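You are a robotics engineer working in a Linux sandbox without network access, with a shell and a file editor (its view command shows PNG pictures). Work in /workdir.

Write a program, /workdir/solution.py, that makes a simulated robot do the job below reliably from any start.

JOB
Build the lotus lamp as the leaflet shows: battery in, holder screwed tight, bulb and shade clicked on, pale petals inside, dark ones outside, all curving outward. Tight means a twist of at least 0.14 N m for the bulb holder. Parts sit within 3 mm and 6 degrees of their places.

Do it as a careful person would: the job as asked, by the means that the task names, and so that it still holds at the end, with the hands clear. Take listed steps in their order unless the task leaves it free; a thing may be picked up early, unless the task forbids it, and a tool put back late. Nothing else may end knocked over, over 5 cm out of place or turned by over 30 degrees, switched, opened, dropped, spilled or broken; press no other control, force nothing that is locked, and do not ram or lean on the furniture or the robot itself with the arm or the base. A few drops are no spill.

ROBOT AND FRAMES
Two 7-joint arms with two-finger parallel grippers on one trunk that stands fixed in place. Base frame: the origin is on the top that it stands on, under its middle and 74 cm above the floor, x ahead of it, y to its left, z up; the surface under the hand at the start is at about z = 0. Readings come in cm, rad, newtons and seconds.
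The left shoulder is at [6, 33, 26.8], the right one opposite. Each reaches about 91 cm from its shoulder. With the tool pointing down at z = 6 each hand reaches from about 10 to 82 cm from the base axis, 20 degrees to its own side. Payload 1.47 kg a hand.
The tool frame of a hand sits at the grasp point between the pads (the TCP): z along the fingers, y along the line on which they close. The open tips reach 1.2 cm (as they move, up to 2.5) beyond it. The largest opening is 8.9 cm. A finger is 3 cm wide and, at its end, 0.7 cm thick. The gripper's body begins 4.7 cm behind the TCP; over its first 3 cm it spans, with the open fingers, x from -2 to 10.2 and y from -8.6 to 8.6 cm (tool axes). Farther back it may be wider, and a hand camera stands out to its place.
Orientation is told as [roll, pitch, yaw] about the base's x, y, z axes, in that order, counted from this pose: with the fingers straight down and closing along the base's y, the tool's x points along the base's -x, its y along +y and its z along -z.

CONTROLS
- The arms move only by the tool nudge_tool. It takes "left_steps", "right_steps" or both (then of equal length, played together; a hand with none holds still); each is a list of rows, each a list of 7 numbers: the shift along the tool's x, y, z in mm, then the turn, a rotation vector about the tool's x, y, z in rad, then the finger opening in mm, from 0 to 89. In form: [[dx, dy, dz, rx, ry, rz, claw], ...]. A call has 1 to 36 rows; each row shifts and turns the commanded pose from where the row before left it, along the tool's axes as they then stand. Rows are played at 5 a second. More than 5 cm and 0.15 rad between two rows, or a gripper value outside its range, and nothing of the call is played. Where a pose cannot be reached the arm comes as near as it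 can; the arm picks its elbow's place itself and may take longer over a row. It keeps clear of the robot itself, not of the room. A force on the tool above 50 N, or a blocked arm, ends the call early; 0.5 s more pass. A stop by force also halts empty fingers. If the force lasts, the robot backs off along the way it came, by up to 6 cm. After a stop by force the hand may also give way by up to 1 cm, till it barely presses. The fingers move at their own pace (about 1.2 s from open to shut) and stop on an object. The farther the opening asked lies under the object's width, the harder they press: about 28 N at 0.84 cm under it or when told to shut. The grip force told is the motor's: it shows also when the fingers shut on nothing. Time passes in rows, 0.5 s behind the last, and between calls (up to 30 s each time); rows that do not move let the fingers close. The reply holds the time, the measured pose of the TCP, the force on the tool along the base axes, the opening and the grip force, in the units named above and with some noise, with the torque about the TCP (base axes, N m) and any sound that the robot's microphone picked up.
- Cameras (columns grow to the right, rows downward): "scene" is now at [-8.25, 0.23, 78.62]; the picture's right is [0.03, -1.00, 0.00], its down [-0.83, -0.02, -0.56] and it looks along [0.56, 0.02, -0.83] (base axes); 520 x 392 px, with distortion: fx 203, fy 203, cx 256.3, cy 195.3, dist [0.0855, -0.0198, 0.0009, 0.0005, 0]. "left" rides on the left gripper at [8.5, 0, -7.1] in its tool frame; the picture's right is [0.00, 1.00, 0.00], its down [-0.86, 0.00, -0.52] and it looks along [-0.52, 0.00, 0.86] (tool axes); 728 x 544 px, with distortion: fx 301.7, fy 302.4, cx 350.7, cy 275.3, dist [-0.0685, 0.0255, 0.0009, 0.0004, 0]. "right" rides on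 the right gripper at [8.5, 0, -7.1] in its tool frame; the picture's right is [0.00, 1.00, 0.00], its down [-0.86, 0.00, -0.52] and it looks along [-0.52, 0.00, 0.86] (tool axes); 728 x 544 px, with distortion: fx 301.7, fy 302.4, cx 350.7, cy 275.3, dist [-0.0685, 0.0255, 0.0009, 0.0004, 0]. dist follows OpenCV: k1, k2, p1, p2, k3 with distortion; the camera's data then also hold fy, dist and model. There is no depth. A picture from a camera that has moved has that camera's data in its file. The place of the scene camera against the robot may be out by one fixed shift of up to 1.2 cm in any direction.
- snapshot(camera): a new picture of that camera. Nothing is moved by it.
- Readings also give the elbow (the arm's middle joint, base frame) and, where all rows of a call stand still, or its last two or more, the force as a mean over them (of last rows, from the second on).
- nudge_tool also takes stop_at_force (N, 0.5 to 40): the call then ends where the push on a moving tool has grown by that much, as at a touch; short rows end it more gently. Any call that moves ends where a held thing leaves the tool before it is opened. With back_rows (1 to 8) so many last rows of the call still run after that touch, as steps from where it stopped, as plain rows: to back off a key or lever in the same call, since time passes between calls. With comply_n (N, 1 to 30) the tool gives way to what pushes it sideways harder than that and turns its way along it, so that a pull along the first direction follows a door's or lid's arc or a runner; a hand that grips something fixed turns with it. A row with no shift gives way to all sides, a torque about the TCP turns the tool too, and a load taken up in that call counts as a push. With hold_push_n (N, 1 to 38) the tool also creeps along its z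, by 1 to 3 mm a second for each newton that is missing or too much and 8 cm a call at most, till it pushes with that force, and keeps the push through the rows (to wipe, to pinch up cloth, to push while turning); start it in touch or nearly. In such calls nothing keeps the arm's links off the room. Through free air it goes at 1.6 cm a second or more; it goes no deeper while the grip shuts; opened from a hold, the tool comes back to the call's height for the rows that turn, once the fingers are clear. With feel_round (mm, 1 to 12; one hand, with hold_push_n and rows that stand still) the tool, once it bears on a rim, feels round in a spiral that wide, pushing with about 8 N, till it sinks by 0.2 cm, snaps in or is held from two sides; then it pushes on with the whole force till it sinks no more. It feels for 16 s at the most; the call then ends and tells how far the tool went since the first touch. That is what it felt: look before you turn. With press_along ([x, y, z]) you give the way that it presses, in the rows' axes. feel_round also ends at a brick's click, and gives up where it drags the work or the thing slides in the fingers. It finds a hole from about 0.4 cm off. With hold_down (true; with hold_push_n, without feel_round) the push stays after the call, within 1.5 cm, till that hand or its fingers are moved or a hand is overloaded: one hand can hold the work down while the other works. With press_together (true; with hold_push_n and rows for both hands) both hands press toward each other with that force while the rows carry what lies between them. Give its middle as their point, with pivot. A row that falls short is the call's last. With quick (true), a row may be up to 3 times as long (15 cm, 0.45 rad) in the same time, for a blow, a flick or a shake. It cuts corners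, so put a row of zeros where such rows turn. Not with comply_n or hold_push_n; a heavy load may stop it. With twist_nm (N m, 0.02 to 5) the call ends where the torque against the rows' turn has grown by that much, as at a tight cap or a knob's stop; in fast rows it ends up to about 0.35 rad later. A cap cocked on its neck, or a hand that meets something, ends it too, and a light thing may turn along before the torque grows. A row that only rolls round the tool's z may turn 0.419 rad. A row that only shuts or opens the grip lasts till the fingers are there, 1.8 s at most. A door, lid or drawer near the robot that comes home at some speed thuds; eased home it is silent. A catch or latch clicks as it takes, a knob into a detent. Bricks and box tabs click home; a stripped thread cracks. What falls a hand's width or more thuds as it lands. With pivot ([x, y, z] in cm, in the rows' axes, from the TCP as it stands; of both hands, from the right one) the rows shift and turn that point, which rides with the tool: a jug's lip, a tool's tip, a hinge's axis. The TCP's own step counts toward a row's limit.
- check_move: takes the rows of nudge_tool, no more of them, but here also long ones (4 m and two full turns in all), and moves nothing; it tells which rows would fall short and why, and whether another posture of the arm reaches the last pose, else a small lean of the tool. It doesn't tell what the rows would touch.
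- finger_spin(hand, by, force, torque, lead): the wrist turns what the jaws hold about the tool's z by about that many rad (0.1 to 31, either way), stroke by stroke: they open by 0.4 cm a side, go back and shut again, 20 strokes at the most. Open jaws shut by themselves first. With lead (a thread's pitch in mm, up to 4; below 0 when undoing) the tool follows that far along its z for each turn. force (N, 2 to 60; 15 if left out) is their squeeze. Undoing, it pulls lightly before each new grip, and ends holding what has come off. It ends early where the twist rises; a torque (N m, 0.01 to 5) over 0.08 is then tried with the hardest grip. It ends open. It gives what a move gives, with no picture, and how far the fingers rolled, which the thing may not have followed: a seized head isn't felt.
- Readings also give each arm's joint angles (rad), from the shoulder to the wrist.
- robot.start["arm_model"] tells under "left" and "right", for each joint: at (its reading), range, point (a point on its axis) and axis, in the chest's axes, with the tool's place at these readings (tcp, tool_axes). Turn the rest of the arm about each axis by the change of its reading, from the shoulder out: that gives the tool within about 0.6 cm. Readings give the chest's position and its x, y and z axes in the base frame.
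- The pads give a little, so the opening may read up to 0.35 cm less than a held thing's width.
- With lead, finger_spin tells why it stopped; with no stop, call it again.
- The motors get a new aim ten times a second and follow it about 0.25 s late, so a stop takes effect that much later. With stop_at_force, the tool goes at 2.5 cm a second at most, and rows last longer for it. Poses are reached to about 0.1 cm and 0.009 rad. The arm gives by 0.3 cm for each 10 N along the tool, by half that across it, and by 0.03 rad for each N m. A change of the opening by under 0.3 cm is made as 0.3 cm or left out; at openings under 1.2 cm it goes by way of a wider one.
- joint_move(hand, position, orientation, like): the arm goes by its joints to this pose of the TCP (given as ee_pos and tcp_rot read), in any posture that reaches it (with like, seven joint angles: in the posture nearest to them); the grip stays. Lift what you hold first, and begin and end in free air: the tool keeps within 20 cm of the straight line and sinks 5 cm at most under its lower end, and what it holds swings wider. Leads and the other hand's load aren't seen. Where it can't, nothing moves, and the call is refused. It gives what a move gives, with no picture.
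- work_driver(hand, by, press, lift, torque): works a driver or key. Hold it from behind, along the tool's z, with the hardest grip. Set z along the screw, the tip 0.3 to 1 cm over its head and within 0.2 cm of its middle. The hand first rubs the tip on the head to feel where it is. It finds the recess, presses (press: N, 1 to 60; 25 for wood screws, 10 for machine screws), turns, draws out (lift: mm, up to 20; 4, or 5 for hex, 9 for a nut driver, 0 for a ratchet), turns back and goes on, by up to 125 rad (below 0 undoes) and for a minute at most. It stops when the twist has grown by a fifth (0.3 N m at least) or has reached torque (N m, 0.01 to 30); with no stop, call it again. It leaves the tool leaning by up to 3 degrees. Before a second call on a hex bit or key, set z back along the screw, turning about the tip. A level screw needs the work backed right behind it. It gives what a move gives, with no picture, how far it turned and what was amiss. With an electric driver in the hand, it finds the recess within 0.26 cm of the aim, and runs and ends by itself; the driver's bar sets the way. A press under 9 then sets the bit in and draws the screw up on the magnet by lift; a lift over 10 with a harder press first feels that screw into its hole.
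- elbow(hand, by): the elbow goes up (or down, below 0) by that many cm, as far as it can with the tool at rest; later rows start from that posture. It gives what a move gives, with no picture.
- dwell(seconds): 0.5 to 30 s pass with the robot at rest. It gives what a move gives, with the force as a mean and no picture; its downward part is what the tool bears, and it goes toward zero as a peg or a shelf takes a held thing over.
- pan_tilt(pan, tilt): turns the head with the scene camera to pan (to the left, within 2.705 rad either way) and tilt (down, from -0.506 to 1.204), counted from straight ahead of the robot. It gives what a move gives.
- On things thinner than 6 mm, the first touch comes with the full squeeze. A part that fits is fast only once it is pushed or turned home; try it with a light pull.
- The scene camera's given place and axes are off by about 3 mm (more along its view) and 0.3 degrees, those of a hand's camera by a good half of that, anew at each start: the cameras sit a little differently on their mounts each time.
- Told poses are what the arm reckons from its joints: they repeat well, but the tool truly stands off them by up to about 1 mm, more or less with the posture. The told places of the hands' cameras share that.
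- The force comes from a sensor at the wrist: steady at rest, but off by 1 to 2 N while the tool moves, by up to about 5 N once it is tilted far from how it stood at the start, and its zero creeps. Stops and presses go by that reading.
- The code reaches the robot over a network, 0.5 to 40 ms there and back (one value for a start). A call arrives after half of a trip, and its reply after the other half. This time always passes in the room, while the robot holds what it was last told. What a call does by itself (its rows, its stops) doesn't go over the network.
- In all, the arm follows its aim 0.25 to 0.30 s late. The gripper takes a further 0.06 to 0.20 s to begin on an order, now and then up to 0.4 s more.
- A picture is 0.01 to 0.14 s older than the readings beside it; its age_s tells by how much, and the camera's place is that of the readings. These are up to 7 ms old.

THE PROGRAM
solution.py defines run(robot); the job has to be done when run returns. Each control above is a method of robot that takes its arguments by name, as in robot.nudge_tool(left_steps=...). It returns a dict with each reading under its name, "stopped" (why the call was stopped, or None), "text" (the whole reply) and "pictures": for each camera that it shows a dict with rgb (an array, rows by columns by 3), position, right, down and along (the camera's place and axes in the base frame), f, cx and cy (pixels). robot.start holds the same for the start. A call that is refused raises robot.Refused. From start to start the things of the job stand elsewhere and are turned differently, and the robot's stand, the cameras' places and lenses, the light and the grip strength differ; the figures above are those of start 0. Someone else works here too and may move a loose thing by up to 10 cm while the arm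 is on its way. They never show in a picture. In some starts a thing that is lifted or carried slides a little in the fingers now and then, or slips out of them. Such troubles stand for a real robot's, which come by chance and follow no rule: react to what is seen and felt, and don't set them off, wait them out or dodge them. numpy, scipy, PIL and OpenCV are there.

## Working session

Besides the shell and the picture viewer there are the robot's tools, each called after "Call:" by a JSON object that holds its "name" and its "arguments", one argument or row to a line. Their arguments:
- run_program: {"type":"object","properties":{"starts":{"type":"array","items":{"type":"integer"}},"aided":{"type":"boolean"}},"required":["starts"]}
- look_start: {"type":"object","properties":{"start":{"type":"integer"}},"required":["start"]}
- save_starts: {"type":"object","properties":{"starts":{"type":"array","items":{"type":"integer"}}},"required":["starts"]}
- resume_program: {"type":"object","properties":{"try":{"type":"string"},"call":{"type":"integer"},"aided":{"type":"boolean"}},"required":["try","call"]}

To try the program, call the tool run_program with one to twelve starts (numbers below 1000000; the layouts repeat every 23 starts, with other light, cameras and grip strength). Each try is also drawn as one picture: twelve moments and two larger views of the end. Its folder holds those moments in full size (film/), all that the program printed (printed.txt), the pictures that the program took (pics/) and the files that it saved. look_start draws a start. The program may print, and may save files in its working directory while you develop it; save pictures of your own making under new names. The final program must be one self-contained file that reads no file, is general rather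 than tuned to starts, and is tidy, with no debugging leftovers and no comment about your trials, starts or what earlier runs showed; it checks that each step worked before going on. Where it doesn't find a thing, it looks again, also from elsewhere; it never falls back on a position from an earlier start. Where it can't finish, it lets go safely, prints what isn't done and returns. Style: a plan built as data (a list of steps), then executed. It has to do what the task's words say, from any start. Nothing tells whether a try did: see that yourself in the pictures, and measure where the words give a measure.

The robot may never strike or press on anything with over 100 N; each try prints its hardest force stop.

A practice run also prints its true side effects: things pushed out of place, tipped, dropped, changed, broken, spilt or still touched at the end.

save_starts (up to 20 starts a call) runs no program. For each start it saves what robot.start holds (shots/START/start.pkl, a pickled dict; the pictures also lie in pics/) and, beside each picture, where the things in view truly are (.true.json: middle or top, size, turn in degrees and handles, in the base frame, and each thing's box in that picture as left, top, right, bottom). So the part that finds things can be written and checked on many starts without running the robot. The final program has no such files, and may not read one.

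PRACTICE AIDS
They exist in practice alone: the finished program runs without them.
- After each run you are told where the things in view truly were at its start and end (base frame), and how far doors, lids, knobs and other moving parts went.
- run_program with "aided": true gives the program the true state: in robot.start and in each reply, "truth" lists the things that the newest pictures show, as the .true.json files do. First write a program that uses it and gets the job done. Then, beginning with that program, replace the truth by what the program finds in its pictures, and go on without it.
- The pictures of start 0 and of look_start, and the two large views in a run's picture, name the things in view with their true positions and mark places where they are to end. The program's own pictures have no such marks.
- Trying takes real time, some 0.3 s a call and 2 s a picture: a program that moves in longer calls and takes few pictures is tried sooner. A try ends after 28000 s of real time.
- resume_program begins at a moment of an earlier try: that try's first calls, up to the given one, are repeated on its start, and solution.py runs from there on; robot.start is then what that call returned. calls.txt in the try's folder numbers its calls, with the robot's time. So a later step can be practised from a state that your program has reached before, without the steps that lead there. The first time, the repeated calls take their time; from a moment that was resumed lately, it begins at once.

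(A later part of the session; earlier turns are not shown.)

```bash
cd /workdir && cat src/00_head.py src/10_arms.py
```

```text
"""Builds the lotus lamp with two arms, from parts that lie scattered over the board.

Lengths are in cm, angles in rad, and a pose is a 4 x 4 matrix in the base frame.
"""
import copy
import itertools
from dataclasses import dataclass

import cv2
import numpy as np
from scipy import ndimage
from scipy.spatial import cKDTree
from scipy.spatial.transform import Rotation

cv2.setNumThreads(1)

# ---------------------------------------------------------------------------- geometry

EX, EY, EZ = np.eye(3)
FINGERS_DOWN = np.diag([-1.0, 1.0, -1.0])


class Trouble(Exception):
    """An attempt failed; the step may be tried afresh."""


def unit(v):
    v = np.asarray(v, float)
    return v / np.maximum(np.linalg.norm(v, axis=-1, keepdims=True), 1e-9)


def spin(vector):
    return Rotation.from_rotvec(vector).as_matrix()


def unspin(matrix):
    return Rotation.from_matrix(matrix).as_rotvec()


def frame(axes=np.eye(3), origin=(0, 0, 0)):
    pose = np.eye(4)
    pose[:3, :3], pose[:3, 3] = axes, origin
    return pose


def shift(x=0.0, y=0.0, z=0.0):
    return frame(origin=(x, y, z))


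def turn(axis, angle):
    return frame(spin(np.asarray(axis, float) * angle))


def inverse(pose):
    return frame(pose[:3, :3].T, -pose[:3, :3].T @ pose[:3, 3])


def carry(pose, points):
    return np.asarray(points) @ pose[:3, :3].T + pose[:3, 3]


def aim(z, x, origin=(0, 0, 0)):
    """The pose with this z axis whose x axis lies nearest to x."""
    z = unit(z)
    y = unit(np.cross(z, x))
    return frame(np.c_[np.cross(y, z), y, z], origin)


def heading(angle):
    return np.array([np.cos(angle), np.sin(angle), 0.0])


def tool_pose(origin, roll=0.0, pitch=0.0, yaw=0.0):
    return frame(Rotation.from_euler('xyz', [roll, pitch, yaw]).as_matrix() @ FINGERS_DOWN, origin)


def apart(a, b):
    """Distance and angle between two poses."""
    return np.linalg.norm(a[:3, 3] - b[:3, 3]), np.linalg.norm(unspin(a[:3, :3].T @ b[:3, :3]))


def angle_between(a, b):
    return np.arccos(np.clip(unit(a) @ unit(b), -1, 1))


def blend(a, b, share):
    axes = a[:3, :3] @ spin(share * unspin(a[:3, :3].T @ b[:3, :3]))
    return frame(axes, a[:3, 3] + share * (b[:3, 3] - a[:3, 3]))


# ---------------------------------------------------------------------------- arms

FULL_OPEN = 8.9
CAMERA = frame(np.c_[EY, unit([-0.8567, 0, -0.5156]), unit([-0.5156, 0, 0.8567])], (8.5, 0, -7.1))


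def tip_reach(width):
    """How far the fingertips stand beyond the TCP at this opening."""
    return np.sqrt(5.5 ** 2 - (width / 2 - 0.9) ** 2) - 3.0


def hand_balls(width):
    """Balls (x, y, z, radius) round the hand and wrist, in the tool frame."""
    tip, half = tip_reach(width), width / 2
    balls = [(0, 0, -7.8, 4.4), (0, 0, -12, 4.8), (0, 0, -18, 5.0), (0, 0, -24, 6.5),
             (8.7, 0, -7.6, 3.2), (5.5, 0, -11, 2.5)]
    for side in (-1, 1):
        balls += [(0, side * (half + 0.5), tip - 1.2, 1.9), (0, side * (half + 1.2), tip - 3.6, 2.0),
                  (0, side * (half + 2.3), tip - 6.0, 1.9), (0, side * 3.6, -6.8, 2.6)]
    return np.array(balls, float)


class Chain:
    """Kinematics of one arm, for many postures at a time."""

    def __init__(self, model, chest):
        self.at = np.array(model['at'])
        self.low, self.high = np.array(model['range']).T + [[0.1], [-0.1]]
        self.low[0] = 0.1                     # below this the shoulder's housing sweeps the leaflet
        self.low[3] = 0.55                    # short of the stretched elbow
        self.points = carry(chest, model['point'])
        self.axes = unit(model['axis']) @ chest[:3, :3].T
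        self.tool = chest @ frame(spin(unspin(np.array(model['tool_axes']).T)), model['tcp'])
        self.cross = np.array([np.cross(np.eye(3), axis) for axis in self.axes])

    def forward(self, q):
        """Tool poses, joint points and joint axes."""
        angle = (q - self.at)[..., None, None]
        turns = np.eye(3) + np.sin(angle) * self.cross + (1 - np.cos(angle)) * (self.cross @ self.cross)
        points, axes = np.empty((2, len(q), 7, 3))
        rot, offset = np.broadcast_to(np.eye(3), (len(q), 3, 3)), 0.0
        for i in range(7):
            points[:, i], axes[:, i] = rot @ self.points[i] + offset, rot @ self.axes[i]
            rot = rot @ turns[:, i]
            offset = points[:, i] - rot @ self.points[i]
        tools = np.tile(np.eye(4), (len(q), 1, 1))
        tools[:, :3, :3], tools[:, :3, 3] = rot @ self.tool[:3, :3], rot @ self.tool[:3, 3] + offset
        return tools, points, axes

    def solve(self, goals, seeds, rounds=36, settle=True):
        """Postures near the seeds that reach the goals, and which of them do.

        With settle the spare freedom is used to keep off the joints' ends.
        """
        q, weight = np.array(seeds, float), np.ones(np.shape(seeds))
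        for k in range(rounds + 1):
            tools, points, axes = self.forward(q)
            error = np.c_[(goals[..., :3, 3] - tools[:, :3, 3]) / 25,
                          unspin(goals[..., :3, :3] @ tools[:, :3, :3].transpose(0, 2, 1))]
            if k == rounds:
                break
            jac = np.concatenate([np.cross(axes, tools[:, None, :3, 3] - points) / 25, axes], 2)
            pull = np.zeros_like(q)
            if settle and k < rounds - 6:
                pull = 0.5 * (np.clip(q, self.low + 0.4, self.high - 0.4) - q)
            weighted = jac * weight[..., None]
            rest = error - np.einsum('nij,ni->nj', jac, pull)
            normal = jac.transpose(0, 2, 1) @ weighted + 3e-4 * np.eye(6)
            step = pull + (weighted @ np.linalg.solve(normal, rest[..., None]))[..., 0]
            q += step * np.minimum(1, 0.4 / (np.abs(step).max(1, keepdims=True) + 1e-9))
            if settle:
                q[:, 6] = (q[:, 6] + np.pi) % (2 * np.pi) - np.pi
                held = np.clip(q[:, :6], self.low[:6], self.high[:6])
                weight[:, :6] = np.where(held == q[:, :6], 1.0, 0.03)
                q[:, :6] = held
        inside = ((q > self.low - 0.05) & (q < self.high + 0.05)).all(1)
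        return q, inside & (np.abs(error).max(1) < 2e-3)

    def strain(self, q):
        """How awkward the postures are."""
        near_end = np.clip(q, self.low + 0.35, self.high - 0.35) - q
        straight_wrist = np.maximum(0, 0.4 - np.abs(q[..., 5]))
        return (20 * (near_end ** 2).sum(-1) + 12 * straight_wrist ** 2 + 0.15 * q[..., 4] ** 2
                + 0.15 * q[..., 2] ** 2 + 0.15 * q[..., 1] ** 2)


class Arm:
    """One arm: its readings, its moves and what it holds."""

    SEEDS = np.array([[q1, 0.2, 0.4 - q1, 1.8, q5, q6, 0.0]
                      for q1 in (0.5, 1.4) for q5, q6 in ((0, 1.2), (1.3, 1.2), (-1.3, 1.2), (0, -0.6))])
    SLOWNESS = np.array([1, 1, 1, 1, 0.7, 0.7, 0.4])

    def __init__(self, body, name):
        self.body, self.name = body, name
        self.side = 1 if name == 'left' else -1
        start = body.robot.start
        chest = frame(np.array(start['chest axes']).T, start['chest position'])
        self.chain = Chain(start['arm_model'][name], chest)
        self.target = self.pose
        self.opening = min(FULL_OPEN, self.width)
        self.held = None                      # the thing in the hand, with its pose in the tool frame
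        self.mount = np.eye(4)

    def reading(self, key):
        return np.array(self.body.reply[f'{self.name}_{key}'], float)

    pose = property(lambda self: tool_pose(self.reading('ee_pos'), *self.reading('tcp_rot')))
    joints = property(lambda self: self.reading('joint angles'))
    width = property(lambda self: float(self.reading('gripper_width')))
    force = property(lambda self: self.reading('wrist_force'))
    grip_force = property(lambda self: float(self.reading('gripper_force')))
    torque = property(lambda self: self.reading('wrist_torque'))
    other = property(lambda self: self.body.arms['right' if self.name == 'left' else 'left'])

    def balls(self, q, hand=True):
        """Centres and radii of balls round the arm, and round its hand and load, in each posture."""
        tools, points, axes = self.chain.forward(q)
        shoulder, upper, elbow, wrist = (points[:, i] for i in (1, 2, 3, 4))
        back = axes[:, 4] * np.sum(axes[:, 4] * (elbow - wrist), 1, keepdims=True)
        up, inward = unit(upper - shoulder), -self.side * axes[:, 1]
        bulge = [shoulder + 6 * inward + k * up for k in (0, 3, 6, 9, 12, 15)]
        centres = np.stack(bulge + [shoulder + 14 * up, shoulder + 20 * up, elbow]
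                           + [wrist + back * s for s in (0.8, 0.55, 0.28, 0)], 1)
        radii = np.array([5.9] * 6 + [6.5, 7.0, 9.0, 7.0, 6.5, 7.5, 8.0])
        local = hand_balls(max(self.width, self.opening))
        if not hand:
            local = local[2:4]
        elif self.held:
            load = self.held.points[::6]
            local = np.r_[local, np.c_[load, np.full(len(load), 0.5)]]
        placed = local[:, :3] @ tools[:, :3, :3].transpose(0, 2, 1) + tools[:, None, :3, 3]
        return np.concatenate([centres, placed], 1), np.r_[radii, local[:, 3]]

    def room(self, q, hand=True, other=True):
        """The least gap to the room, the things and the other arm, in each posture."""
        centres, radii = self.balls(q, hand)
        gap = (centres - self.body.corner).min(-1)
        gap = np.minimum(gap, self.body.obstacles.query(centres, distance_upper_bound=15)[0])
        if other:
            theirs, their_radii = self.other.balls(self.other.joints[None])
            between = np.linalg.norm(centres[:, :, None] - theirs[0], axis=-1) - their_radii
            gap = np.minimum(gap, between.min(-1))
        return (gap - radii).min(1)

    def postures(self, goals, other=False):
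        """For each goal the postures that reach it with the arm in the clear, and their costs."""
        seeds = np.r_[self.joints[None], self.SEEDS]
        q = np.tile(seeds, (len(goals), 1))
        wanted = np.repeat(np.array(goals), len(seeds), 0)
        tools, _, axes = self.chain.forward(q)
        along = np.sum(axes[:, 6] * tools[:, :3, 2], 1)
        mix = tools[:, :3, :3].transpose(0, 2, 1) @ wanted[:, :3, :3]
        q[:, 6] += along * np.arctan2(mix[:, 1, 0] - mix[:, 0, 1], mix[:, 0, 0] + mix[:, 1, 1])
        q, reached = self.chain.solve(wanted, q)
        cost = np.full(len(q), np.inf)
        if reached.any():
            room = self.room(q[reached], hand=False, other=other)
            cost[reached] = np.where(room > 1, self.chain.strain(q[reached]) + 0.3 * np.maximum(0, 3 - room), np.inf)
        return q.reshape(len(goals), -1, 7), cost.reshape(len(goals), -1)

    def follow(self, q, poses):
        """The postures in which straight moves through the poses would leave the arm; None if it can't."""
        path, last = [q], self.chain.forward(q[None])[0][0]
        for pose in poses:
            distance, angle = apart(last, pose)
            count = int(max(distance / 3, angle / 0.15)) + 1
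            for k in range(count):
                q, reached = self.chain.solve(blend(last, pose, (k + 1) / count), path[-1][None], 3, settle=False)
                if not reached[0] or np.abs(q[0] - path[-1]).max() > 0.45:
                    return None
                path.append(q[0])
            last = pose

    def clear(self, path):
        """Whether the postures keep a margin, which may shrink to what there is at the two ends."""
        room = self.room(path)
        tools = self.chain.forward(path)[0][:, :3, 3]
        need = np.full(len(path), 2.0)
        for end in (0, -1):
            need = np.minimum(need, room[end] - 0.3 + 0.15 * np.linalg.norm(tools - tools[end], axis=1))
        return (room >= need).all()

    def swing_clear(self, a, b):
        path = np.linspace(a, b, int(np.abs(b - a).max() / 0.07) + 3)
        tools = self.chain.forward(path)[0][:, :3, 3]
        strays = np.linalg.norm(tools - np.linspace(tools[0], tools[-1], len(tools)), axis=1).max()
        return strays < 18 and tools[:, 2].min() > tools[[0, -1], 2].min() - 4.5 and self.clear(path)

    def route(self, goal):
        """Postures to swing through on the way to the goal posture."""
        start = self.joints
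        if self.swing_clear(start, goal):
            return [goal]
        mids = np.array([start + share * (goal - start) for share in (0.5, 0.2, 0.8)])
        tools = self.chain.forward(mids)[0]
        offsets = [(0, 0, 7), (0, 0, 14), (-4, 10, 8), (-6, 22, 12), (6, 8, 10)]
        wanted = np.array([shift(x, self.side * y, z) @ tool for x, y, z in offsets for tool in tools])
        vias, reached = self.chain.solve(wanted, np.tile(mids, (len(offsets), 1)), 14, settle=False)
        rests = [[0.5, -0.3, -0.4, 2.0, 0, 1.4, q7] for q7 in (start[6], goal[6])]
        vias = np.r_[vias[reached], rests]
        vias = vias[self.room(vias) > 2]
        first = [via for via in vias if self.swing_clear(start, via)]
        last = [via for via in vias if self.swing_clear(via, goal)]
        for a, b in sorted(itertools.product(first, last), key=lambda pair: np.abs(pair[0] - pair[1]).sum()):
            if np.array_equal(a, b):
                return [a, goal]
            if self.swing_clear(a, b):
                return [a, b, goal]
        return None

    def swing(self, q, pose=None):
        pose = self.chain.forward(q[None])[0][0] if pose is None else pose
        angles = Rotation.from_matrix(pose[:3, :3] @ FINGERS_DOWN).as_euler('xyz')
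        self.body.call('joint_move', hand=self.name, position=pose[:3, 3].tolist(),
                       orientation=angles.tolist(), like=q.tolist())
        self.target = pose
        if self.body.reply['stopped'] or apart(self.pose, pose)[0] > 1:
            self.target = self.pose
            raise Trouble(f'the {self.name} arm was stopped on its way: {self.body.reply["stopped"]}')

    def way(self, goal, then=()):
        """Postures to swing through to the goal, none if the straight line will do; None if there is no way.

        The last posture also serves the straight moves that are to follow.
        """
        def serves(q):
            path = self.follow(q, then)
            return path is not None and self.room(path, hand=False, other=False).min() > 0.7

        distance, angle = apart(self.pose, goal)
        if distance < 25 and angle < 1.2:
            path = self.follow(self.joints, [goal])
            if path is not None and self.chain.strain(path[-1]) < 3 and self.clear(path) and serves(path[-1]):
                return []
        (q,), (cost,) = self.postures([goal], other=True)
        cost = cost + 0.4 * np.abs(q - self.joints) @ self.SLOWNESS
        routes = (self.route(q[i]) for i in np.argsort(cost)[:min(5, np.isfinite(cost).sum())] if serves(q[i]))
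        return next(filter(None, routes), None)

    def travel(self, goal, then=(), opening=None):
        """Goes through free air to the goal."""
        route = self.way(goal, then)
        if route is None:
            raise Trouble(f'the {self.name} arm finds no way to {goal[:3, 3].round()}')
        for q in route:
            self.swing(q, goal if q is route[-1] else None)
        if not route or opening not in (None, self.opening):
            self.slide(goal, opening=opening, must=True)

    def choose(self, goals, extra=0.0, tries=4):
        """The number of the handiest goal to which there is a way, or None."""
        cost = self.effort(goals) + extra
        return next((i for i in np.argsort(cost)[:tries] if np.isfinite(cost[i]) and self.way(goals[i]) is not None), None)

    def rest(self):
        """Gets out of the other arm's way."""
        if self.side * self.pose[1, 3] < 30 or self.pose[2, 3] < 24:
            goals = [tool_pose((40, 38 * self.side, 28), yaw=yaw) for yaw in np.arange(0.4, 6, 0.8)]
            self.travel(goals[self.choose(goals) or 0])

    def watch(self, eye, spot, azimuths=np.arange(0, 6.2, np.pi / 4)):
        """Takes a picture of the spot from the eye, clear above the fingers; None if the arm can't get there."""
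        goals = [aim(np.subtract(spot, eye), heading(azimuth), eye) @ turn(EX, -0.2) @ inverse(CAMERA)
                 for azimuth in azimuths]
        best = self.choose(goals)
        if best is None:
            return None
        self.travel(goals[best], opening=None if self.held else FULL_OPEN)
        return self.look()

    def effort(self, goals):
        """How awkward and how far it is to go to each of the goals; infinite if out of reach."""
        q, cost = self.postures(goals)
        return (cost + 0.4 * np.abs(q - self.joints) @ self.SLOWNESS).min(1)

    def rows(self, poses, step=4.0, turn_step=0.14):
        rows, last = [], self.target
        for pose in poses:
            distance, angle = apart(last, pose)
            count = max(1, int(np.ceil(max(distance / step, angle / turn_step))))
            line = [blend(last, pose, k / count) for k in range(count + 1)]
            for a, b in zip(line, line[1:]):
                move = inverse(a) @ b
                rows.append([*(10 * move[:3, 3]).tolist(), *unspin(move[:3, :3]).tolist(), 10 * self.opening])
            last = pose
        return rows

    def play(self, rows, **options):
        """Plays the rows and returns why they were stopped, or None."""
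        for first in range(0, len(rows), 36):
            stopped = self.body.call('nudge_tool', **{f'{self.name}_steps': rows[first:first + 36]}, **options)['stopped']
            if stopped:
                self.target = self.pose
                return stopped
        return None

    def slide(self, *poses, step=4.0, opening=None, must=False, **options):
        """Moves the tool along straight lines and returns why it was stopped, or None."""
        if opening is not None:
            self.opening = float(np.clip(opening, 0, FULL_OPEN))
        rows, self.target = self.rows(poses, step), poses[-1]
        stopped = self.play(rows, **options)
        if 'hold_push_n' in options or 'comply_n' in options or apart(self.pose, self.target)[0] > 1.2:
            self.target = self.pose
        if must and (stopped or apart(self.pose, poses[-1])[0] > 1.2):
            raise Trouble(f'the {self.name} hand fell short: {stopped}')
        return stopped

    def feel(self, goal, force, fine=1.5, step=0.2):
        """Moves to the goal, the last stretch slowly, and returns by how much a touch left it short."""
        distance = apart(self.target, goal)[0]
        near = blend(goal, self.target, min(1.0, fine / max(distance, 1e-6)))
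        rows = self.rows([near], 0.5) if distance > fine else []
        self.target = near if rows else self.target
        rows += self.rows([goal], step)
        self.target = goal
        return apart(self.pose, goal)[0] if self.play(rows, stop_at_force=force) else 0.0

    def grip(self, opening):
        """Sets the fingers and returns the opening that they reach."""
        self.slide(self.target, opening=opening)
        return self.width

    def look(self):
        """A picture of the hand's camera, without what the two hands hide."""
        view = View(self.body.robot.snapshot(camera=self.name)['pictures'][self.name], self.mount)
        for arm in (self, self.other):
            if np.linalg.norm(arm.pose[:3, 3] - view.place) < 30:
                view.add_hand(arm.pose, arm.width, arm is self)
        view.balance(self.body.board)
        return view


class Body:
    """The robot: its latest reply, its two arms, and the points and the corner of the room that they keep clear of."""

    def __init__(self, robot):
        self.robot, self.reply = robot, robot.start
        self.obstacles, self.corner, self.board = None, None, np.zeros((0, 3))
        self.arms = {name: Arm(self, name) for name in ('left', 'right')}

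    def call(self, control, **arguments):
        try:
            self.reply = getattr(self.robot, control)(**arguments)
        except self.robot.Refused as refusal:
            raise Trouble(f'{control} was refused: {refusal}') from refusal
        return self.reply
```

```bash
cd /workdir && cat src/20_shapes.py src/30_views.py
```

```text
# ---------------------------------------------------------------------------- shapes

# Each material's range of purpleness, warmth and lightness (logarithms, see View.colours).
MATERIALS = {
    'pale': ((0.3, 1.35), (-0.25, 0.5), (4.0, 9)),
    'dark': ((1.15, 9), (-0.1, 0.8), (3.0, 9)),
    'tab': ((-0.35, 0.15), (0.55, 1.1), (3.9, 9)),
    'brass': ((-9, -0.35), (0.7, 9), (3.0, 9)),
    'flame': ((-9, -0.4), (0.7, 9), (4.3, 9)),
    'blue': ((-0.4, 0.4), (-9, -0.2), (2.5, 9)),
    'white': ((-0.15, 0.15), (-0.05, 0.3), (4.6, 9)),
    'steel': ((-0.25, 0.15), (-0.1, 0.5), (3.8, 9)),
    'black': ((-0.25, 0.25), (-0.2, 0.3), (0, 4.3)),
    'brown': ((-0.1, 0.35), (0.35, 0.9), (3.0, 4.8)),
}
NAMES = list(MATERIALS)
RANGES = np.array(list(MATERIALS.values()), np.float32)


def likeness(colours, material):
    """How well the colours fit a material (a name, or one number for each colour), from 0 to 1."""
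    limits = RANGES[NAMES.index(material) if isinstance(material, str) else material]
    inside = np.minimum(colours - limits[..., 0], limits[..., 1] - colours)
    return np.clip(0.5 + inside / np.float32([0.25, 0.16, 0.4]), 0, 1).prod(-1)


class Shape:
    """A solid made of rings of points along its z axis, with a material for each band between two rings."""

    def __init__(self, rings, materials):
        rings = np.asarray(rings, float)
        count, around = rings.shape[:2]
        index = np.arange(count * around).reshape(count, around)
        beside = np.roll(index, -1, 1)
        self.points = rings.reshape(-1, 3)
        self.faces = np.stack([index[:-1], beside[:-1], beside[1:], index[1:]], -1).reshape(-1, 4)
        self.materials = np.repeat([NAMES.index(name) for name in materials], around)
        a, b, c, d = self.points[self.faces].transpose(1, 0, 2)
        self.centres, self.normals = (a + b + c + d) / 4, unit(np.cross(c - a, d - b))
        self.middle = (self.points.min(0) + self.points.max(0)) / 2

        edges = np.r_[np.stack([index[1:-1], beside[1:-1], index[:-2], index[1:-1]], -1).reshape(-1, 4),
                      np.stack([beside[:-1], beside[1:], index[:-1], beside[:-1]], -1).reshape(-1, 4)]
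        lengths = np.linalg.norm(self.points[edges[:, 0]] - self.points[edges[:, 1]], axis=1)
        counts = np.ceil(lengths / 0.35 - 0.05).astype(int)
        share = np.concatenate([(np.arange(n) + 0.5) / n for n in counts if n])[:, None]
        edges = np.repeat(edges, counts, 0)
        first, last = self.points[edges[:, 0]], self.points[edges[:, 1]]
        self.marks, self.runs, self.sides = first + share * (last - first), unit(last - first), edges[:, 2:]
        self.mark_edges = edges[:, :2], share

        spans = np.linalg.norm(b - a, axis=1) + np.linalg.norm(c - d, axis=1)
        skin = [self.marks] + [np.linspace(a[i] + s * (d[i] - a[i]), b[i] + s * (c[i] - b[i]), int(spans[i]) + 2)
                               for i in np.flatnonzero(spans > 1.6) for s in (0.25, 0.75)]
        skin = np.concatenate(skin)
        self.skin = skin[np.unique(np.round(skin / 0.4), axis=0, return_index=True)[1]]


def turned(profile, around=20):
    """A round solid from (height, radius, material of the band up to there)."""
    circle = np.array([heading(angle) for angle in np.arange(around) * 2 * np.pi / around])
    return Shape([z * EZ + r * circle for z, r, _ in profile], [material for *_, material in profile[1:]])


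def box_ring(centre, half_width, half_depth, normal=EY):
    return [centre + x * half_width * EX + y * half_depth * normal for x, y in ((1, 1), (-1, 1), (-1, -1), (1, -1))]


class Petal(Shape):
    """A petal: z runs from the end of its tab toward the tip, x across, and the blade bends toward y."""

    TAB = 2.42
    STATIONS = (0, 0.1, 0.2, 0.3, 0.4, 0.5, 0.6, 0.7, 0.8, 0.88, 0.95, 1)
    WIDTHS = (0.51, 0.72, 0.87, 0.975, 1, 0.99, 0.935, 0.83, 0.67, 0.49, 0.29, 0.09)

    def __init__(self, material, rise, bend, half_width):
        self.material, self.rise, self.bend, self.half_width = material, rise, bend, half_width
        rings = [box_ring(0 * EZ, 0, 0), box_ring(0 * EZ, 0.8, 0.4), box_ring(self.TAB * EZ, 0.8, 0.4)]
        for share, width in zip(self.STATIONS, self.WIDTHS):
            section = self.section(share)
            rings.append(box_ring(section[:3, 3], width * half_width, 0.175, section[:3, 1]))
        super().__init__(rings + [box_ring(section[:3, 3], 0, 0)], ['tab'] * 3 + [material] * len(self.STATIONS))

    def section(self, share):
        """The frame on the blade's midline, at this share of the way from its root to its tip."""
        return aim((0, 1.49 * self.bend * np.cos(1.49 * share), self.rise), EX,
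                   (0, 0.08 + self.bend * np.sin(1.49 * share), self.TAB + share * self.rise))


PALE, DARK = Petal('pale', 9.0, 2.46, 2.22), Petal('dark', 10.2, 4.2, 2.7)
BATTERY = turned([(0, 0, None), (0, 1.52, 'steel'), (0.6, 1.52, 'steel'), (2.8, 1.52, 'blue'), (3.4, 1.52, 'steel'),
                  (3.4, 0, 'steel')])
HOLDER = turned([(0, 0, None), (0, 2.4, 'black'), (3.1, 2.4, 'black'), (3.1, 1.78, 'black'), (3.9, 1.78, 'brass'),
                 (3.9, 0.52, 'brass'), (3.9, 0, 'black')])
BULB = turned([(0, 0, None), (0, 0.4, 'steel'), (0.8, 0.4, 'steel'), (0.8, 0.81, 'white'), (1.95, 0.81, 'white'),
               (2.4, 0.98, 'flame'), (2.9, 0.99, 'flame'), (3.7, 0.65, 'flame'), (4.57, 0.18, 'flame'),
               (4.57, 0, 'flame')], 14)
SHADE = turned([(0, 0, None), (0, 2.26, 'white'), (5.82, 2.26, 'white'), (6.6, 1.35, 'white'), (6.6, 0, 'white')], 24)


def hand_boxes(width):
    """Boxes (low corner, high corner) round the fingers, the gripper's body and the camera, in the tool frame."""
    tip, half = tip_reach(width), width / 2
    finger = np.array([[(-1.5, 0, -4), (1.5, 0.7, 0)], [(-0.9, 0.7, -4), (0.9, 1.25, -0.8)],
                       [(-1.5, 0.2, -6.3), (1.5, 1.9, -4)], [(-1.2, 1.9, -7.5), (1.2, 3.3, -4.7)],
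                       [(-1.2, 3.3, -9), (1.2, 5, -5.6)]]) + (0, half, tip)
    body = [[(-2.6, -5.6, -7.7), (2.6, 5.6, -4.7)], [(-4, -5.6, -16), (4, 5.6, -7.2)], [(5.5, -2.4, -11), (10.4, 2.4, -5.6)]]
    return np.r_[finger, np.sort(finger * (1, -1, 1), 1), body]


def box_gaps(boxes, points):
    """Each point's distance from the nearest box; below zero inside."""
    over = np.maximum(boxes[:, 0] - points[..., None, :], points[..., None, :] - boxes[:, 1])
    return (np.linalg.norm(np.maximum(over, 0), axis=-1) + np.minimum(over.max(-1), 0)).min(-1)


def box_corners(boxes):
    return np.stack([boxes[:, pick, (0, 1, 2)] for pick in itertools.product((0, 1), repeat=3)], 1)


# ---------------------------------------------------------------------------- pictures

WOOD = np.float32([-0.13, 0.43, 5.0])


class View:
    """A picture of a hand camera, with the pose that it was taken from."""

    def __init__(self, picture, mount=np.eye(4)):
        axes = np.array([picture['right'], picture['down'], picture['along']], float).T
        self.told = frame(spin(unspin(axes)), picture['position'])
        self.pose = self.told @ mount
        self.rgb, self.tint = picture['rgb'], np.zeros(3, np.float32)
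        self.lens = np.array([[picture['f'], 0, picture['cx']], [0, picture['fy'], picture['cy']], [0, 0, 1]])
        self.dist = np.array(picture['dist'], float)
        self.framed = np.zeros(self.rgb.shape[:2], np.uint8)
        self.framed[5:495, 5:-5] = 1          # the gripper's body fills the rows below
        self.free, self.hands, self.slack = self.framed.copy(), [], 0.06

    place = property(lambda self: self.pose[:3, 3])

    def project(self, points):
        local = (points - self.place) @ self.pose[:3, :3]
        depth = np.maximum(local[..., 2], 0.1)
        x, y = np.clip(local[..., 0] / depth, -2, 2), np.clip(local[..., 1] / depth, -2, 2)
        k1, k2, p1, p2, k3 = self.dist
        r = x * x + y * y
        grow = 1 + r * (k1 + r * (k2 + r * k3)) + 2 * (p1 * y + p2 * x)
        return np.stack([self.lens[0, 0] * (x * grow + p2 * r) + self.lens[0, 2],
                         self.lens[1, 1] * (y * grow + p1 * r) + self.lens[1, 2]], -1)

    def rays(self, pixels):
        flat = cv2.undistortPoints(np.array(pixels, float).reshape(-1, 1, 2), self.lens, self.dist)[:, 0]
        return unit(np.c_[flat, np.ones(len(flat))] @ self.pose[:3, :3].T)

    def at_height(self, pixels, z):
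        rays = self.rays(pixels)
        return self.place + rays * ((z - self.place[2]) / np.minimum(rays[:, 2], -0.05))[:, None]

    def colours(self, pixels=None):
        """Purpleness, warmth and lightness at the pixels, or everywhere."""
        rgb = self.rgb if pixels is None else sample(self.rgb, pixels)
        mix = np.float32([[1, 1, 1 / 3], [-2, 0, 1 / 3], [1, -1, 1 / 3]])
        return np.log(rgb + np.float32(8)) @ mix - self.tint

    def balance(self, board):
        """Takes out the picture's exposure and colour cast, judged by these points on the wooden board."""
        pixels = self.project(board)
        self.tint = np.zeros(3, np.float32)
        colours = self.colours(pixels)
        wood = (sample(self.free, pixels) > 0) & (np.abs(colours - WOOD) < (0.2, 0.22, 0.9)).all(1)
        nearest = np.argsort(np.linalg.norm(board[wood] - self.place, axis=1))[:500]
        if len(nearest) > 40:
            self.tint = np.median(colours[wood][nearest], 0) - WOOD

    def sees(self, points):
        """Whether the points are in the picture, with no hand before them."""
        seen = sample(self.framed, self.project(points)) > 0
        for boxes, pose in self.hands:
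            eye, spots = carry(inverse(pose), self.place), carry(inverse(pose), points)
            cuts = (boxes + [[-0.12], [0.12]] - eye) / (spots - eye + 1e-9)[:, None, None]
            seen &= (np.maximum(cuts.min(2).max(-1), 0) > np.minimum(cuts.max(2).min(-1), 1)).all(1)
        return seen

    def add_hand(self, pose, width, own):
        boxes = hand_boxes(width)[:10 if own else None]
        self.hands.append((boxes, pose))
        for corners in carry(pose, box_corners(boxes)):
            if ((corners - self.place) @ self.pose[:3, 2]).min() > 1:
                cv2.fillConvexPoly(self.free, cv2.convexHull(self.project(corners).astype(np.int32)), 0)

    def within(self, pose, slack):
        """The same picture, placed in the frame of this pose, which is known to within the slack."""
        view = copy.copy(self)
        view.pose, view.slack = inverse(pose) @ self.pose, slack
        view.hands = [(boxes, inverse(pose) @ hand) for boxes, hand in self.hands]
        return view


def sample(image, pixels):
    """The image's values at these places; zero outside of it."""
    if not pixels.size:
        return np.zeros(pixels.shape[:-1] + image.shape[2:], image.dtype)
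    grid = pixels.astype(np.float32).reshape(-1, pixels.shape[-2], 2)
    return cv2.remap(image, grid, None, cv2.INTER_LINEAR).reshape(pixels.shape[:-1] + image.shape[2:])


def paint(view, shape, pose):
    """A picture of the shape's materials (numbered from 1), and which of its faces are turned to the camera."""
    to_camera = carry(inverse(pose), view.place) - shape.centres
    front = np.sum(to_camera * shape.normals, 1) > 0
    corners = np.round(view.project(carry(pose, shape.points)) * 8).astype(np.int32)[shape.faces]
    image = np.zeros(view.free.shape, np.uint8)
    for face in np.flatnonzero(front)[np.argsort(-np.sum(to_camera[front] ** 2, 1))]:
        cv2.fillConvexPoly(image, corners[face], int(shape.materials[face]) + 1, 8, 3)
    return image, front


def outline(view, shape, pose):
    """The shape's visible edges: points, their pixels, their outward normals in the picture, and the material inside."""
    image, front = paint(view, shape, pose)
    one, two = shape.sides.T
    rim = front[one] != front[two]
    seam = front[one] & front[two] & (shape.materials[one] != shape.materials[two])
    marks = np.flatnonzero(rim | seam)
    one, two = one[marks], two[marks]
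    inner = np.where(front[one] & (~front[two] | (shape.materials[one] < shape.materials[two])), one, two)
    outward = np.where(rim[marks, None], shape.normals[one] + shape.normals[two],
                       shape.centres[one + two - inner] - shape.centres[inner])
    spots = shape.marks[marks]
    pixels, ahead, out = view.project(carry(pose, [spots, spots + 0.1 * shape.runs[marks], spots + 0.05 * outward]))
    normals = unit(ahead - pixels) @ [[0, 1], [-1, 0]]
    normals *= np.sign(np.sum(normals * (out - pixels), 1, keepdims=True))
    material = shape.materials[inner]
    within, without = sample(image, np.round([pixels - 1.2 * normals, pixels + 2 * normals]))
    keep = (within == material + 1) & (without != material + 1) & view.sees(carry(pose, spots))
    return spots[keep], pixels[keep], normals[keep], material[keep]


def find_edges(view, pixels, normals, material, reach):
    """Where along each normal the material ends, in pixels, and how clear that edge is.

    With no material it looks for the end of a yellow gleam.
    """
    steps = np.arange(-reach - 3, reach + 3.1, 0.5)
    line = pixels[:, None] + steps[:, None] * normals[:, None]
    rgb = ndimage.gaussian_filter1d(sample(view.rgb, line).astype(np.float32), 1.2 if material is None else 2, 1)
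    change = (rgb[:, 4:-6] - rgb[:, 6:-4]) / (rgb[:, 5:-5].mean(-1, keepdims=True) + 40)
    if material is None:
        contrast = np.maximum(change @ np.float32([0.5, 0.5, -0.5]), 0)
        clarity = np.sqrt(contrast)
    else:
        grey, like = change.mean(-1), likeness(view.colours(line), material[:, None])
        contrast = np.sqrt(0.5 * grey ** 2 + 4 * ((change - grey[..., None]) ** 2).sum(-1))
        clarity = np.sqrt(contrast) * (0.15 + like[:, :-10]) * (1 - 0.6 * like[:, 10:])
    peak = (contrast[:, 1:-1] >= contrast[:, :-2]) & (contrast[:, 1:-1] >= contrast[:, 2:])
    steps, clarity = steps[6:-6], clarity[:, 1:-1] * peak
    rows, best = np.arange(len(pixels)), np.argmax(clarity * np.exp(-0.5 * (steps / reach) ** 2), 1)
    before, at, after = (contrast[rows, best + k] for k in range(3))
    fine = np.clip(0.25 * (before - after) / np.minimum(before - 2 * at + after, -1e-6), -0.5, 0.5)
    return steps[best] + fine, np.minimum(clarity[rows, best] / 0.3, 1)


def twist(change):
    return frame(spin(change[3:]), change[:3])


NUDGES = np.array([twist(0.01 * row) for row in np.eye(7, 6, -1)])


def refine(shape, pose, views, reaches=(7, 5, 3, 2, 2), play=(1.5, 0.4), edges=outline):
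    """Moves the shape until its outline lies on the edges in the views.

    play is how far its place and its turn may be off. Returns the pose and the share of the outline that was found.
    """
    centre, count = shift(*shape.middle), 6 + 2 * len(views)
    slack = [view.slack * view.lens[0, 0] / np.linalg.norm(carry(pose, shape.middle) - view.place) for view in views]
    stiffness = 1 / np.r_[np.repeat(play, 6 // len(play)), np.repeat(slack, 2)] ** 2
    total, support = np.zeros(count), 0.0
    for reach in reaches:
        slopes, offsets, clarities = [], [], []
        for i, view in enumerate(views):
            spots, pixels, normals, material = edges(view, shape, pose)
            if len(spots):
                moved = pose @ centre @ NUDGES @ inverse(centre)
                moved = view.project(spots @ moved[:, :3, :3].transpose(0, 2, 1) + moved[:, None, :3, 3])
                own = slice(6 + 2 * i, 8 + 2 * i)
                slope = np.zeros((len(spots), count))
                slope[:, :6], slope[:, own] = 100 * np.sum((moved[1:] - moved[0]) * normals, -1).T, normals
                offset, clarity = find_edges(view, pixels + total[own], normals, material, reach)
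                slopes.append(slope)
                offsets.append(offset)
                clarities.append(clarity)
        if sum(map(len, offsets)) < 15:
            return pose, 0.0
        slope, offset, clarity = map(np.concatenate, (slopes, offsets, clarities))
        change = np.zeros(count)
        for scale in np.geomspace(reach, reach / 3.5, 5):
            weight = 0.3 * clarity ** 2 / (1 + ((offset - slope @ change) / scale) ** 2) ** 2
            change = np.linalg.solve((slope.T * weight) @ slope + np.diag(stiffness),
                                     slope.T @ (weight * offset) - stiffness * total)
        pose, total = pose @ centre @ twist(change[:6]) @ inverse(centre), total + change
        support = np.mean(clarity / (1 + (offset - slope @ change) ** 2))
    return pose, float(support)
```

```bash
cd /workdir && cat src/35_base.py src/40_kinds.py
```

```text
# ---------------------------------------------------------------------------- the lamp's base

SOCKET_TOP, CUP_TOP, BOARD_TOP = 4.68, 5.18, 0.88
SOCKETS = {PALE: [turn(EZ, (k - 2) * np.pi / 4) @ shift(0, 4.62, SOCKET_TOP) for k in range(8)],
           DARK: [turn(EZ, (k - 1.5) * np.pi / 4) @ shift(0, 7.45, SOCKET_TOP) for k in range(8)]}
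STANDS = [shift(x, side * y, 2.8) @ turn(EZ, np.pi / 2)
          for side in (-1, 1) for x in (-8.2, 0, 8.2) for y in (20, 28, 36) if x >= 0 or y < 36]


class Rims:
    """The bright rims of the sockets, in the frame of the lamp's base: origin under its middle, x as the robot's."""

    def __init__(self):
        spots, outward = [], []
        for (width, depth), sink, sign in (((2.3, 1.48), 0, 1), ((1.64, 0.84), 0.15, -1)):
            for side in (-1, 1):
                spots += [(s * width / 2, side * depth / 2, -sink) for s in (-0.7, -0.25, 0.25, 0.7)]
                spots += [(side * width / 2, s * depth / 2, -sink) for s in (-0.4, 0.4)]
                outward += [sign * side * EY] * 4 + [sign * side * EX] * 2
        sockets = SOCKETS[PALE] + SOCKETS[DARK]
        self.spots = np.concatenate([carry(socket, spots) for socket in sockets])
        self.outward = np.concatenate([outward @ socket[:3, :3].T for socket in sockets])
        self.middle = SOCKET_TOP * EZ

    def edges(self, view, _, pose):
        pixels, ahead, out = view.project(carry(pose, [self.spots, self.spots + 0.1 * np.cross(self.outward, EZ),
                                                       self.spots + 0.05 * self.outward]))
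        normals = unit(ahead - pixels) @ [[0, 1], [-1, 0]]
        normals *= np.sign(np.sum(normals * (out - pixels), 1, keepdims=True))
        keep = (sample(view.free, pixels) > 0) & (view.colours(pixels)[:, 0] < 0.2)
        return self.spots[keep], pixels[keep], normals[keep], None


RIMS = Rims()


def lattice(*ranges):
    return np.stack(np.meshgrid(*[np.linspace(*span) for span in ranges], indexing='ij'), -1).reshape(-1, len(ranges))


def fixture_points():
    """Points on the base, its sockets, the stands, the leaflet and the window sill, in the frame of the base."""
    disc = lattice((-9.3, 9.3, 32), (-9.3, 9.3, 32), (2.55, 2.55, 1))
    disc = [disc[np.hypot(disc[:, 0], disc[:, 1]) < 9], [9.25 * heading(a) + 2.45 * EZ for a in np.arange(0, 6.28, 0.05)]]
    sockets = [carry(pose, lattice((-1.15, 1.15, 5), (-0.74, 0.74, 3), (-1, 0, 2))) for pose in sum(SOCKETS.values(), [])]
    stands = [carry(pose, lattice((-1.38, 1.38, 6), (-1.02, 1.02, 5), (0, 0, 1))) for pose in STANDS]
    cup = [radius * heading(a) + centre for a in np.arange(0, 6.28, 0.3)
           for radius, centre in ((1.9, CUP_TOP * EZ), (1.2, (14.4, 21.5, 1.8)))]
    leaflet = [lattice((-15.2 - 0.577 * z, 0, 1), (-21, 21, 57 if z < 8 else 29), (z, 0, 1))
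               for z in np.r_[0:8:0.7, 8.7:27:1.5]]
    sill = lattice((1, 45, 23), (-58, -52.5, 3), (21, 31, 5))
    return np.concatenate(disc + sockets + stands + [cup, sill] + leaflet)


FIXTURES = fixture_points()
BOARD = np.array([spot for spot in lattice((-14, 19, 23), (-40, 40, 54), (BOARD_TOP, 0, 1)) if np.hypot(*spot[:2]) > 12])
ROOM_CORNER = np.array([-62.5, -59.3, 1.0])


def find_base(views):
    """The pose of the lamp's base, found by the pattern of its sockets; None if the views don't show it."""
    ground = lattice((20, 72, 157), (-40, 40, 241), (SOCKET_TOP, 0, 1)).reshape(157, 241, 3)
    found = []
    for view in views:
        colours = view.colours(view.project(ground))
        gleam = likeness(colours, 'brass') * np.clip(colours[..., 2] - 3.3, 0, 1.5)
        matches = []
        for angle in np.radians(np.arange(-20, 23, 5)):
            pattern = np.zeros((61, 61), np.float32)
            pattern[tuple(np.round(3 * carry(turn(EZ, angle), RIMS.spots)[:, :2] + 30).astype(int).T)] = 1
            _, score, _, (column, row) = cv2.minMaxLoc(
                cv2.matchTemplate(gleam, cv2.GaussianBlur(pattern, (0, 0), 0.7), cv2.TM_CCOEFF))
            matches.append((score, shift(*ground[row + 30, column + 30, :2]) @ turn(EZ, angle)))
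        found.append(fit_base(max(matches, key=lambda match: match[0])[1], [view], 1.0))
    pose, support = max(found, key=lambda fit: fit[1])
    return pose if support > 0.3 else None


def fit_base(pose, views, play=0.3):
    return refine(RIMS, pose, views, (4, 3, 2, 1.5), (play, play, 0.001, 0.001, 0.001, play / 15), RIMS.edges)


def calibrate(base, views):
    """The pose of the base and how each camera sits on its mount, from views of the base by the arms' names."""
    def unpack(values):
        mounts = {name: twist(values[4 + 6 * i:10 + 6 * i]) for i, name in enumerate(views)}
        for name, mount in mounts.items():
            for view in views[name]:
                view.pose = view.told @ mount
        return base @ frame(spin(values[3] * EZ), values[:3]), mounts

    def misfit(values):
        pose = unpack(values)[0]
        errors = [clarity * np.sum((view.project(carry(pose, spots)) - found) * normals, 1)
                  for view, spots, found, normals, clarity in edges]
        return np.concatenate(errors)

    spread = np.r_[2, 2, 0.08, 0.1, ([0.18] * 3 + [0.003] * 3) * len(views)]
    values = np.zeros(len(spread))
    for reach in (6, 4, 3, 2, 1.5):
        pose, edges = unpack(values)[0], []
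        for view in sum(views.values(), []):
            spots, pixels, normals, _ = RIMS.edges(view, RIMS, pose)
            if len(spots):
                offset, clarity = find_edges(view, pixels, normals, None, reach)
                edges.append((view, spots, pixels + offset[:, None] * normals, normals, clarity))
        for _ in range(3):
            error = misfit(values)
            slope = np.array([misfit(values + 0.01 * step) - error for step in np.diag(spread)]) * 100
            weight = 0.1 / (1 + (2 * error / reach) ** 2) ** 2
            values -= spread * np.linalg.solve((slope * weight) @ slope.T + np.eye(len(spread)),
                                               slope @ (weight * error) + values / spread)
    return unpack(values)


# ---------------------------------------------------------------------------- parts and grasps

@dataclass(eq=False)
class Kind:
    """A kind of part and the ways to hold it."""
    name: str
    shape: Shape
    squeeze: float            # how far under the part's width the fingers are sent
    tips: np.ndarray          # where the fingertips are in the end grasp, the one that the part is fitted with
    width: float              # the part's width there
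    sides: list               # other grasps: middle of the pads, closing axis (None: any), width, merit

    is_petal = property(lambda self: isinstance(self.shape, Petal))

    def end_grasps(self, lean=0.0):
        """Tool poses in the part's frame. On a petal the tool may lean in the plane of the blade."""
        centre = self.tips @ shift(z=-1.5)
        return [centre @ turn(EY, lean) @ turn(EZ, roll) @ shift(z=1.5 - tip_reach(self.width))
                for roll in np.arange(0, 6.2, np.pi if self.is_petal else np.pi / 6)]


def round_kind(name, shape, squeeze, tips, width, sides):
    return Kind(name, shape, squeeze, aim(-EZ, EX, tips * EZ), width, [(z * EZ, None, w, 0.0) for z, w in sides])


def petal_kind(name, shape):
    pinch, tip = (shape.section(share)[:3, 3] for share in (0.66, 1))
    sides = [(0.4 * EZ, EX, 1.6, 0.25), (-0.2 * EZ, EX, 1.6, 0.1), (0.4 * EZ, EY, 0.8, 0.0)]
    sides += [(shape.section(share)[:3, 3], EX, 2 * shape.half_width, 0.0) for share in (0.35, 0.43)]
    sides += [(shape.section(share)[:3, 3], shape.section(share)[:3, 1], 0.55, 0.1) for share in (0.2, 0.4)]
    return Kind(name, shape, 0.42, aim(pinch - tip, EX, pinch), 0.55, sides)


BATTERY_KIND = round_kind('battery', BATTERY, 0.7, 1.9, 3.0, [(0.0, 3.0)])
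HOLDER_KIND = round_kind('holder', HOLDER, 0.8, 1.6, 4.8, [(-0.2, 4.8)])
BULB_KIND = round_kind('bulb', BULB, 0.5, 1.9, 2.0, [(0.05, 1.6)])
SHADE_KIND = round_kind('shade', SHADE, 0.6, 4.0, 4.5, [(1.9, 4.5), (1.2, 4.5), (0.4, 4.5)])
PALE_KIND, DARK_KIND = petal_kind('pale petal', PALE), petal_kind('dark petal', DARK)


@dataclass(eq=False)
class Thing:
    """A part, where it was last seen."""
    kind: Kind
    pose: np.ndarray
    support: float = 1.0
    match: float = 1.0
    views: tuple = ()
    misses: int = 0

    points = property(lambda self: carry(self.pose, self.kind.shape.skin))
    middle = property(lambda self: carry(self.pose, self.kind.shape.middle))


@dataclass
class Grasp:
    pose: np.ndarray
    width: float
    opening: float
    merit: float
    by_end: bool = False


def hand_points(width):
    return np.concatenate([lattice(*[(a, b, int((b - a) / (0.6 if high[2] > -2 else 1.5)) + 2) for a, b in zip(low, high)])
                           for low, high in hand_boxes(width)])


def second_grasps(kind, hold, width, lean=0.0):
    """The end grasps that stay clear of a hand which holds the part so, with that opening."""
    points = hand_points(width)
    boxes = np.r_[hand_boxes(kind.width), hand_boxes(kind.width + 1.6)]
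    return [end for end in kind.end_grasps(lean) if box_gaps(boxes, carry(inverse(hold @ end), points)).min() > 0.1]


def grasp_poses(thing):
    """Ways to take the thing as it lies, whatever is around it."""
    kind, pose = thing.kind, thing.pose
    if pose[2, 2] > (0.8 if kind.is_petal else 0.95):
        for lean in (0, 0.35, -0.35) if kind.is_petal else (0,):
            for end in kind.end_grasps(lean):
                if end[0, 0] >= 0 or not kind.is_petal:
                    yield pose @ end, kind.width, 1.0 - abs(lean), True
        return
    for spot, axis, width, merit in kind.sides:
        if axis is None:
            closings = [spin(angle * pose[:3, 2]) @ unit(np.cross(pose[:3, 2], EZ)) for angle in (0, 0.4, -0.4)]
        else:
            closings = [pose[:3, :3] @ axis]
        for closing, tilt, bite in itertools.product(closings, (0, 0.3, -0.3, 0.6, -0.6), (0.25, 0.45, 0.7, 1.0, 1.4)):
            along = spin(tilt * closing) @ unit(closing[2] * closing - EZ)
            if along[2] < -0.62:
                origin = carry(pose, spot) + (bite - tip_reach(width)) * along
                yield (aim(along, np.cross(closing, along), origin), width,
                       merit + min(bite, 0.8) - 1.2 * (1 + along[2]) - 0.15 * abs(tilt), False)


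def rank_grasps(thing, obstacles, floor):
    """The grasps that have room, best first."""
    own, grasps = thing.points, []
    near = obstacles[np.linalg.norm(obstacles - thing.middle, axis=1) < 22]
    for pose, width, merit, by_end in grasp_poses(thing):
        shut, back = hand_boxes(width), inverse(pose)
        if not by_end and box_gaps(shut, carry(back, own)).min() < -0.12:
            continue
        local = carry(back, near)
        local = local[(local[:, 2] < 3.3) & (np.abs(local[:, 1]) < width / 2 + 2.8 + 4 * (local[:, 2] < -1.2))
                      & (np.abs(local[:, 0]) < np.where(local[:, 2] < -3.9, 11.2, 2.3))]
        for margin in (0.7, 0.4):
            wide = hand_boxes(width + 2 * margin)
            swept = np.stack([np.minimum(shut[:, 0], wide[:, 0]), np.maximum(shut[:, 1], wide[:, 1])], 1)
            corners = carry(pose, lattice((-1.4, 1.4, 3), (-width / 2 - margin - 0.7, width / 2 + margin + 0.7, 4),
                                          (tip_reach(width), 0, 1)))
            if (corners[:, 2] - floor(corners)).min() < 0.12:
                continue
            swept[:, 0, 2] = -40
            for flip in (np.eye(4), turn(EZ, np.pi)):
                gap = min(margin, box_gaps(swept, carry(flip, local)).min(initial=9))
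                if gap > 0.0:
                    grasps.append(Grasp(pose @ flip, width, width + 2 * margin, merit + 1.6 * gap, by_end))
    return sorted(grasps, key=lambda grasp: -grasp.merit)
```

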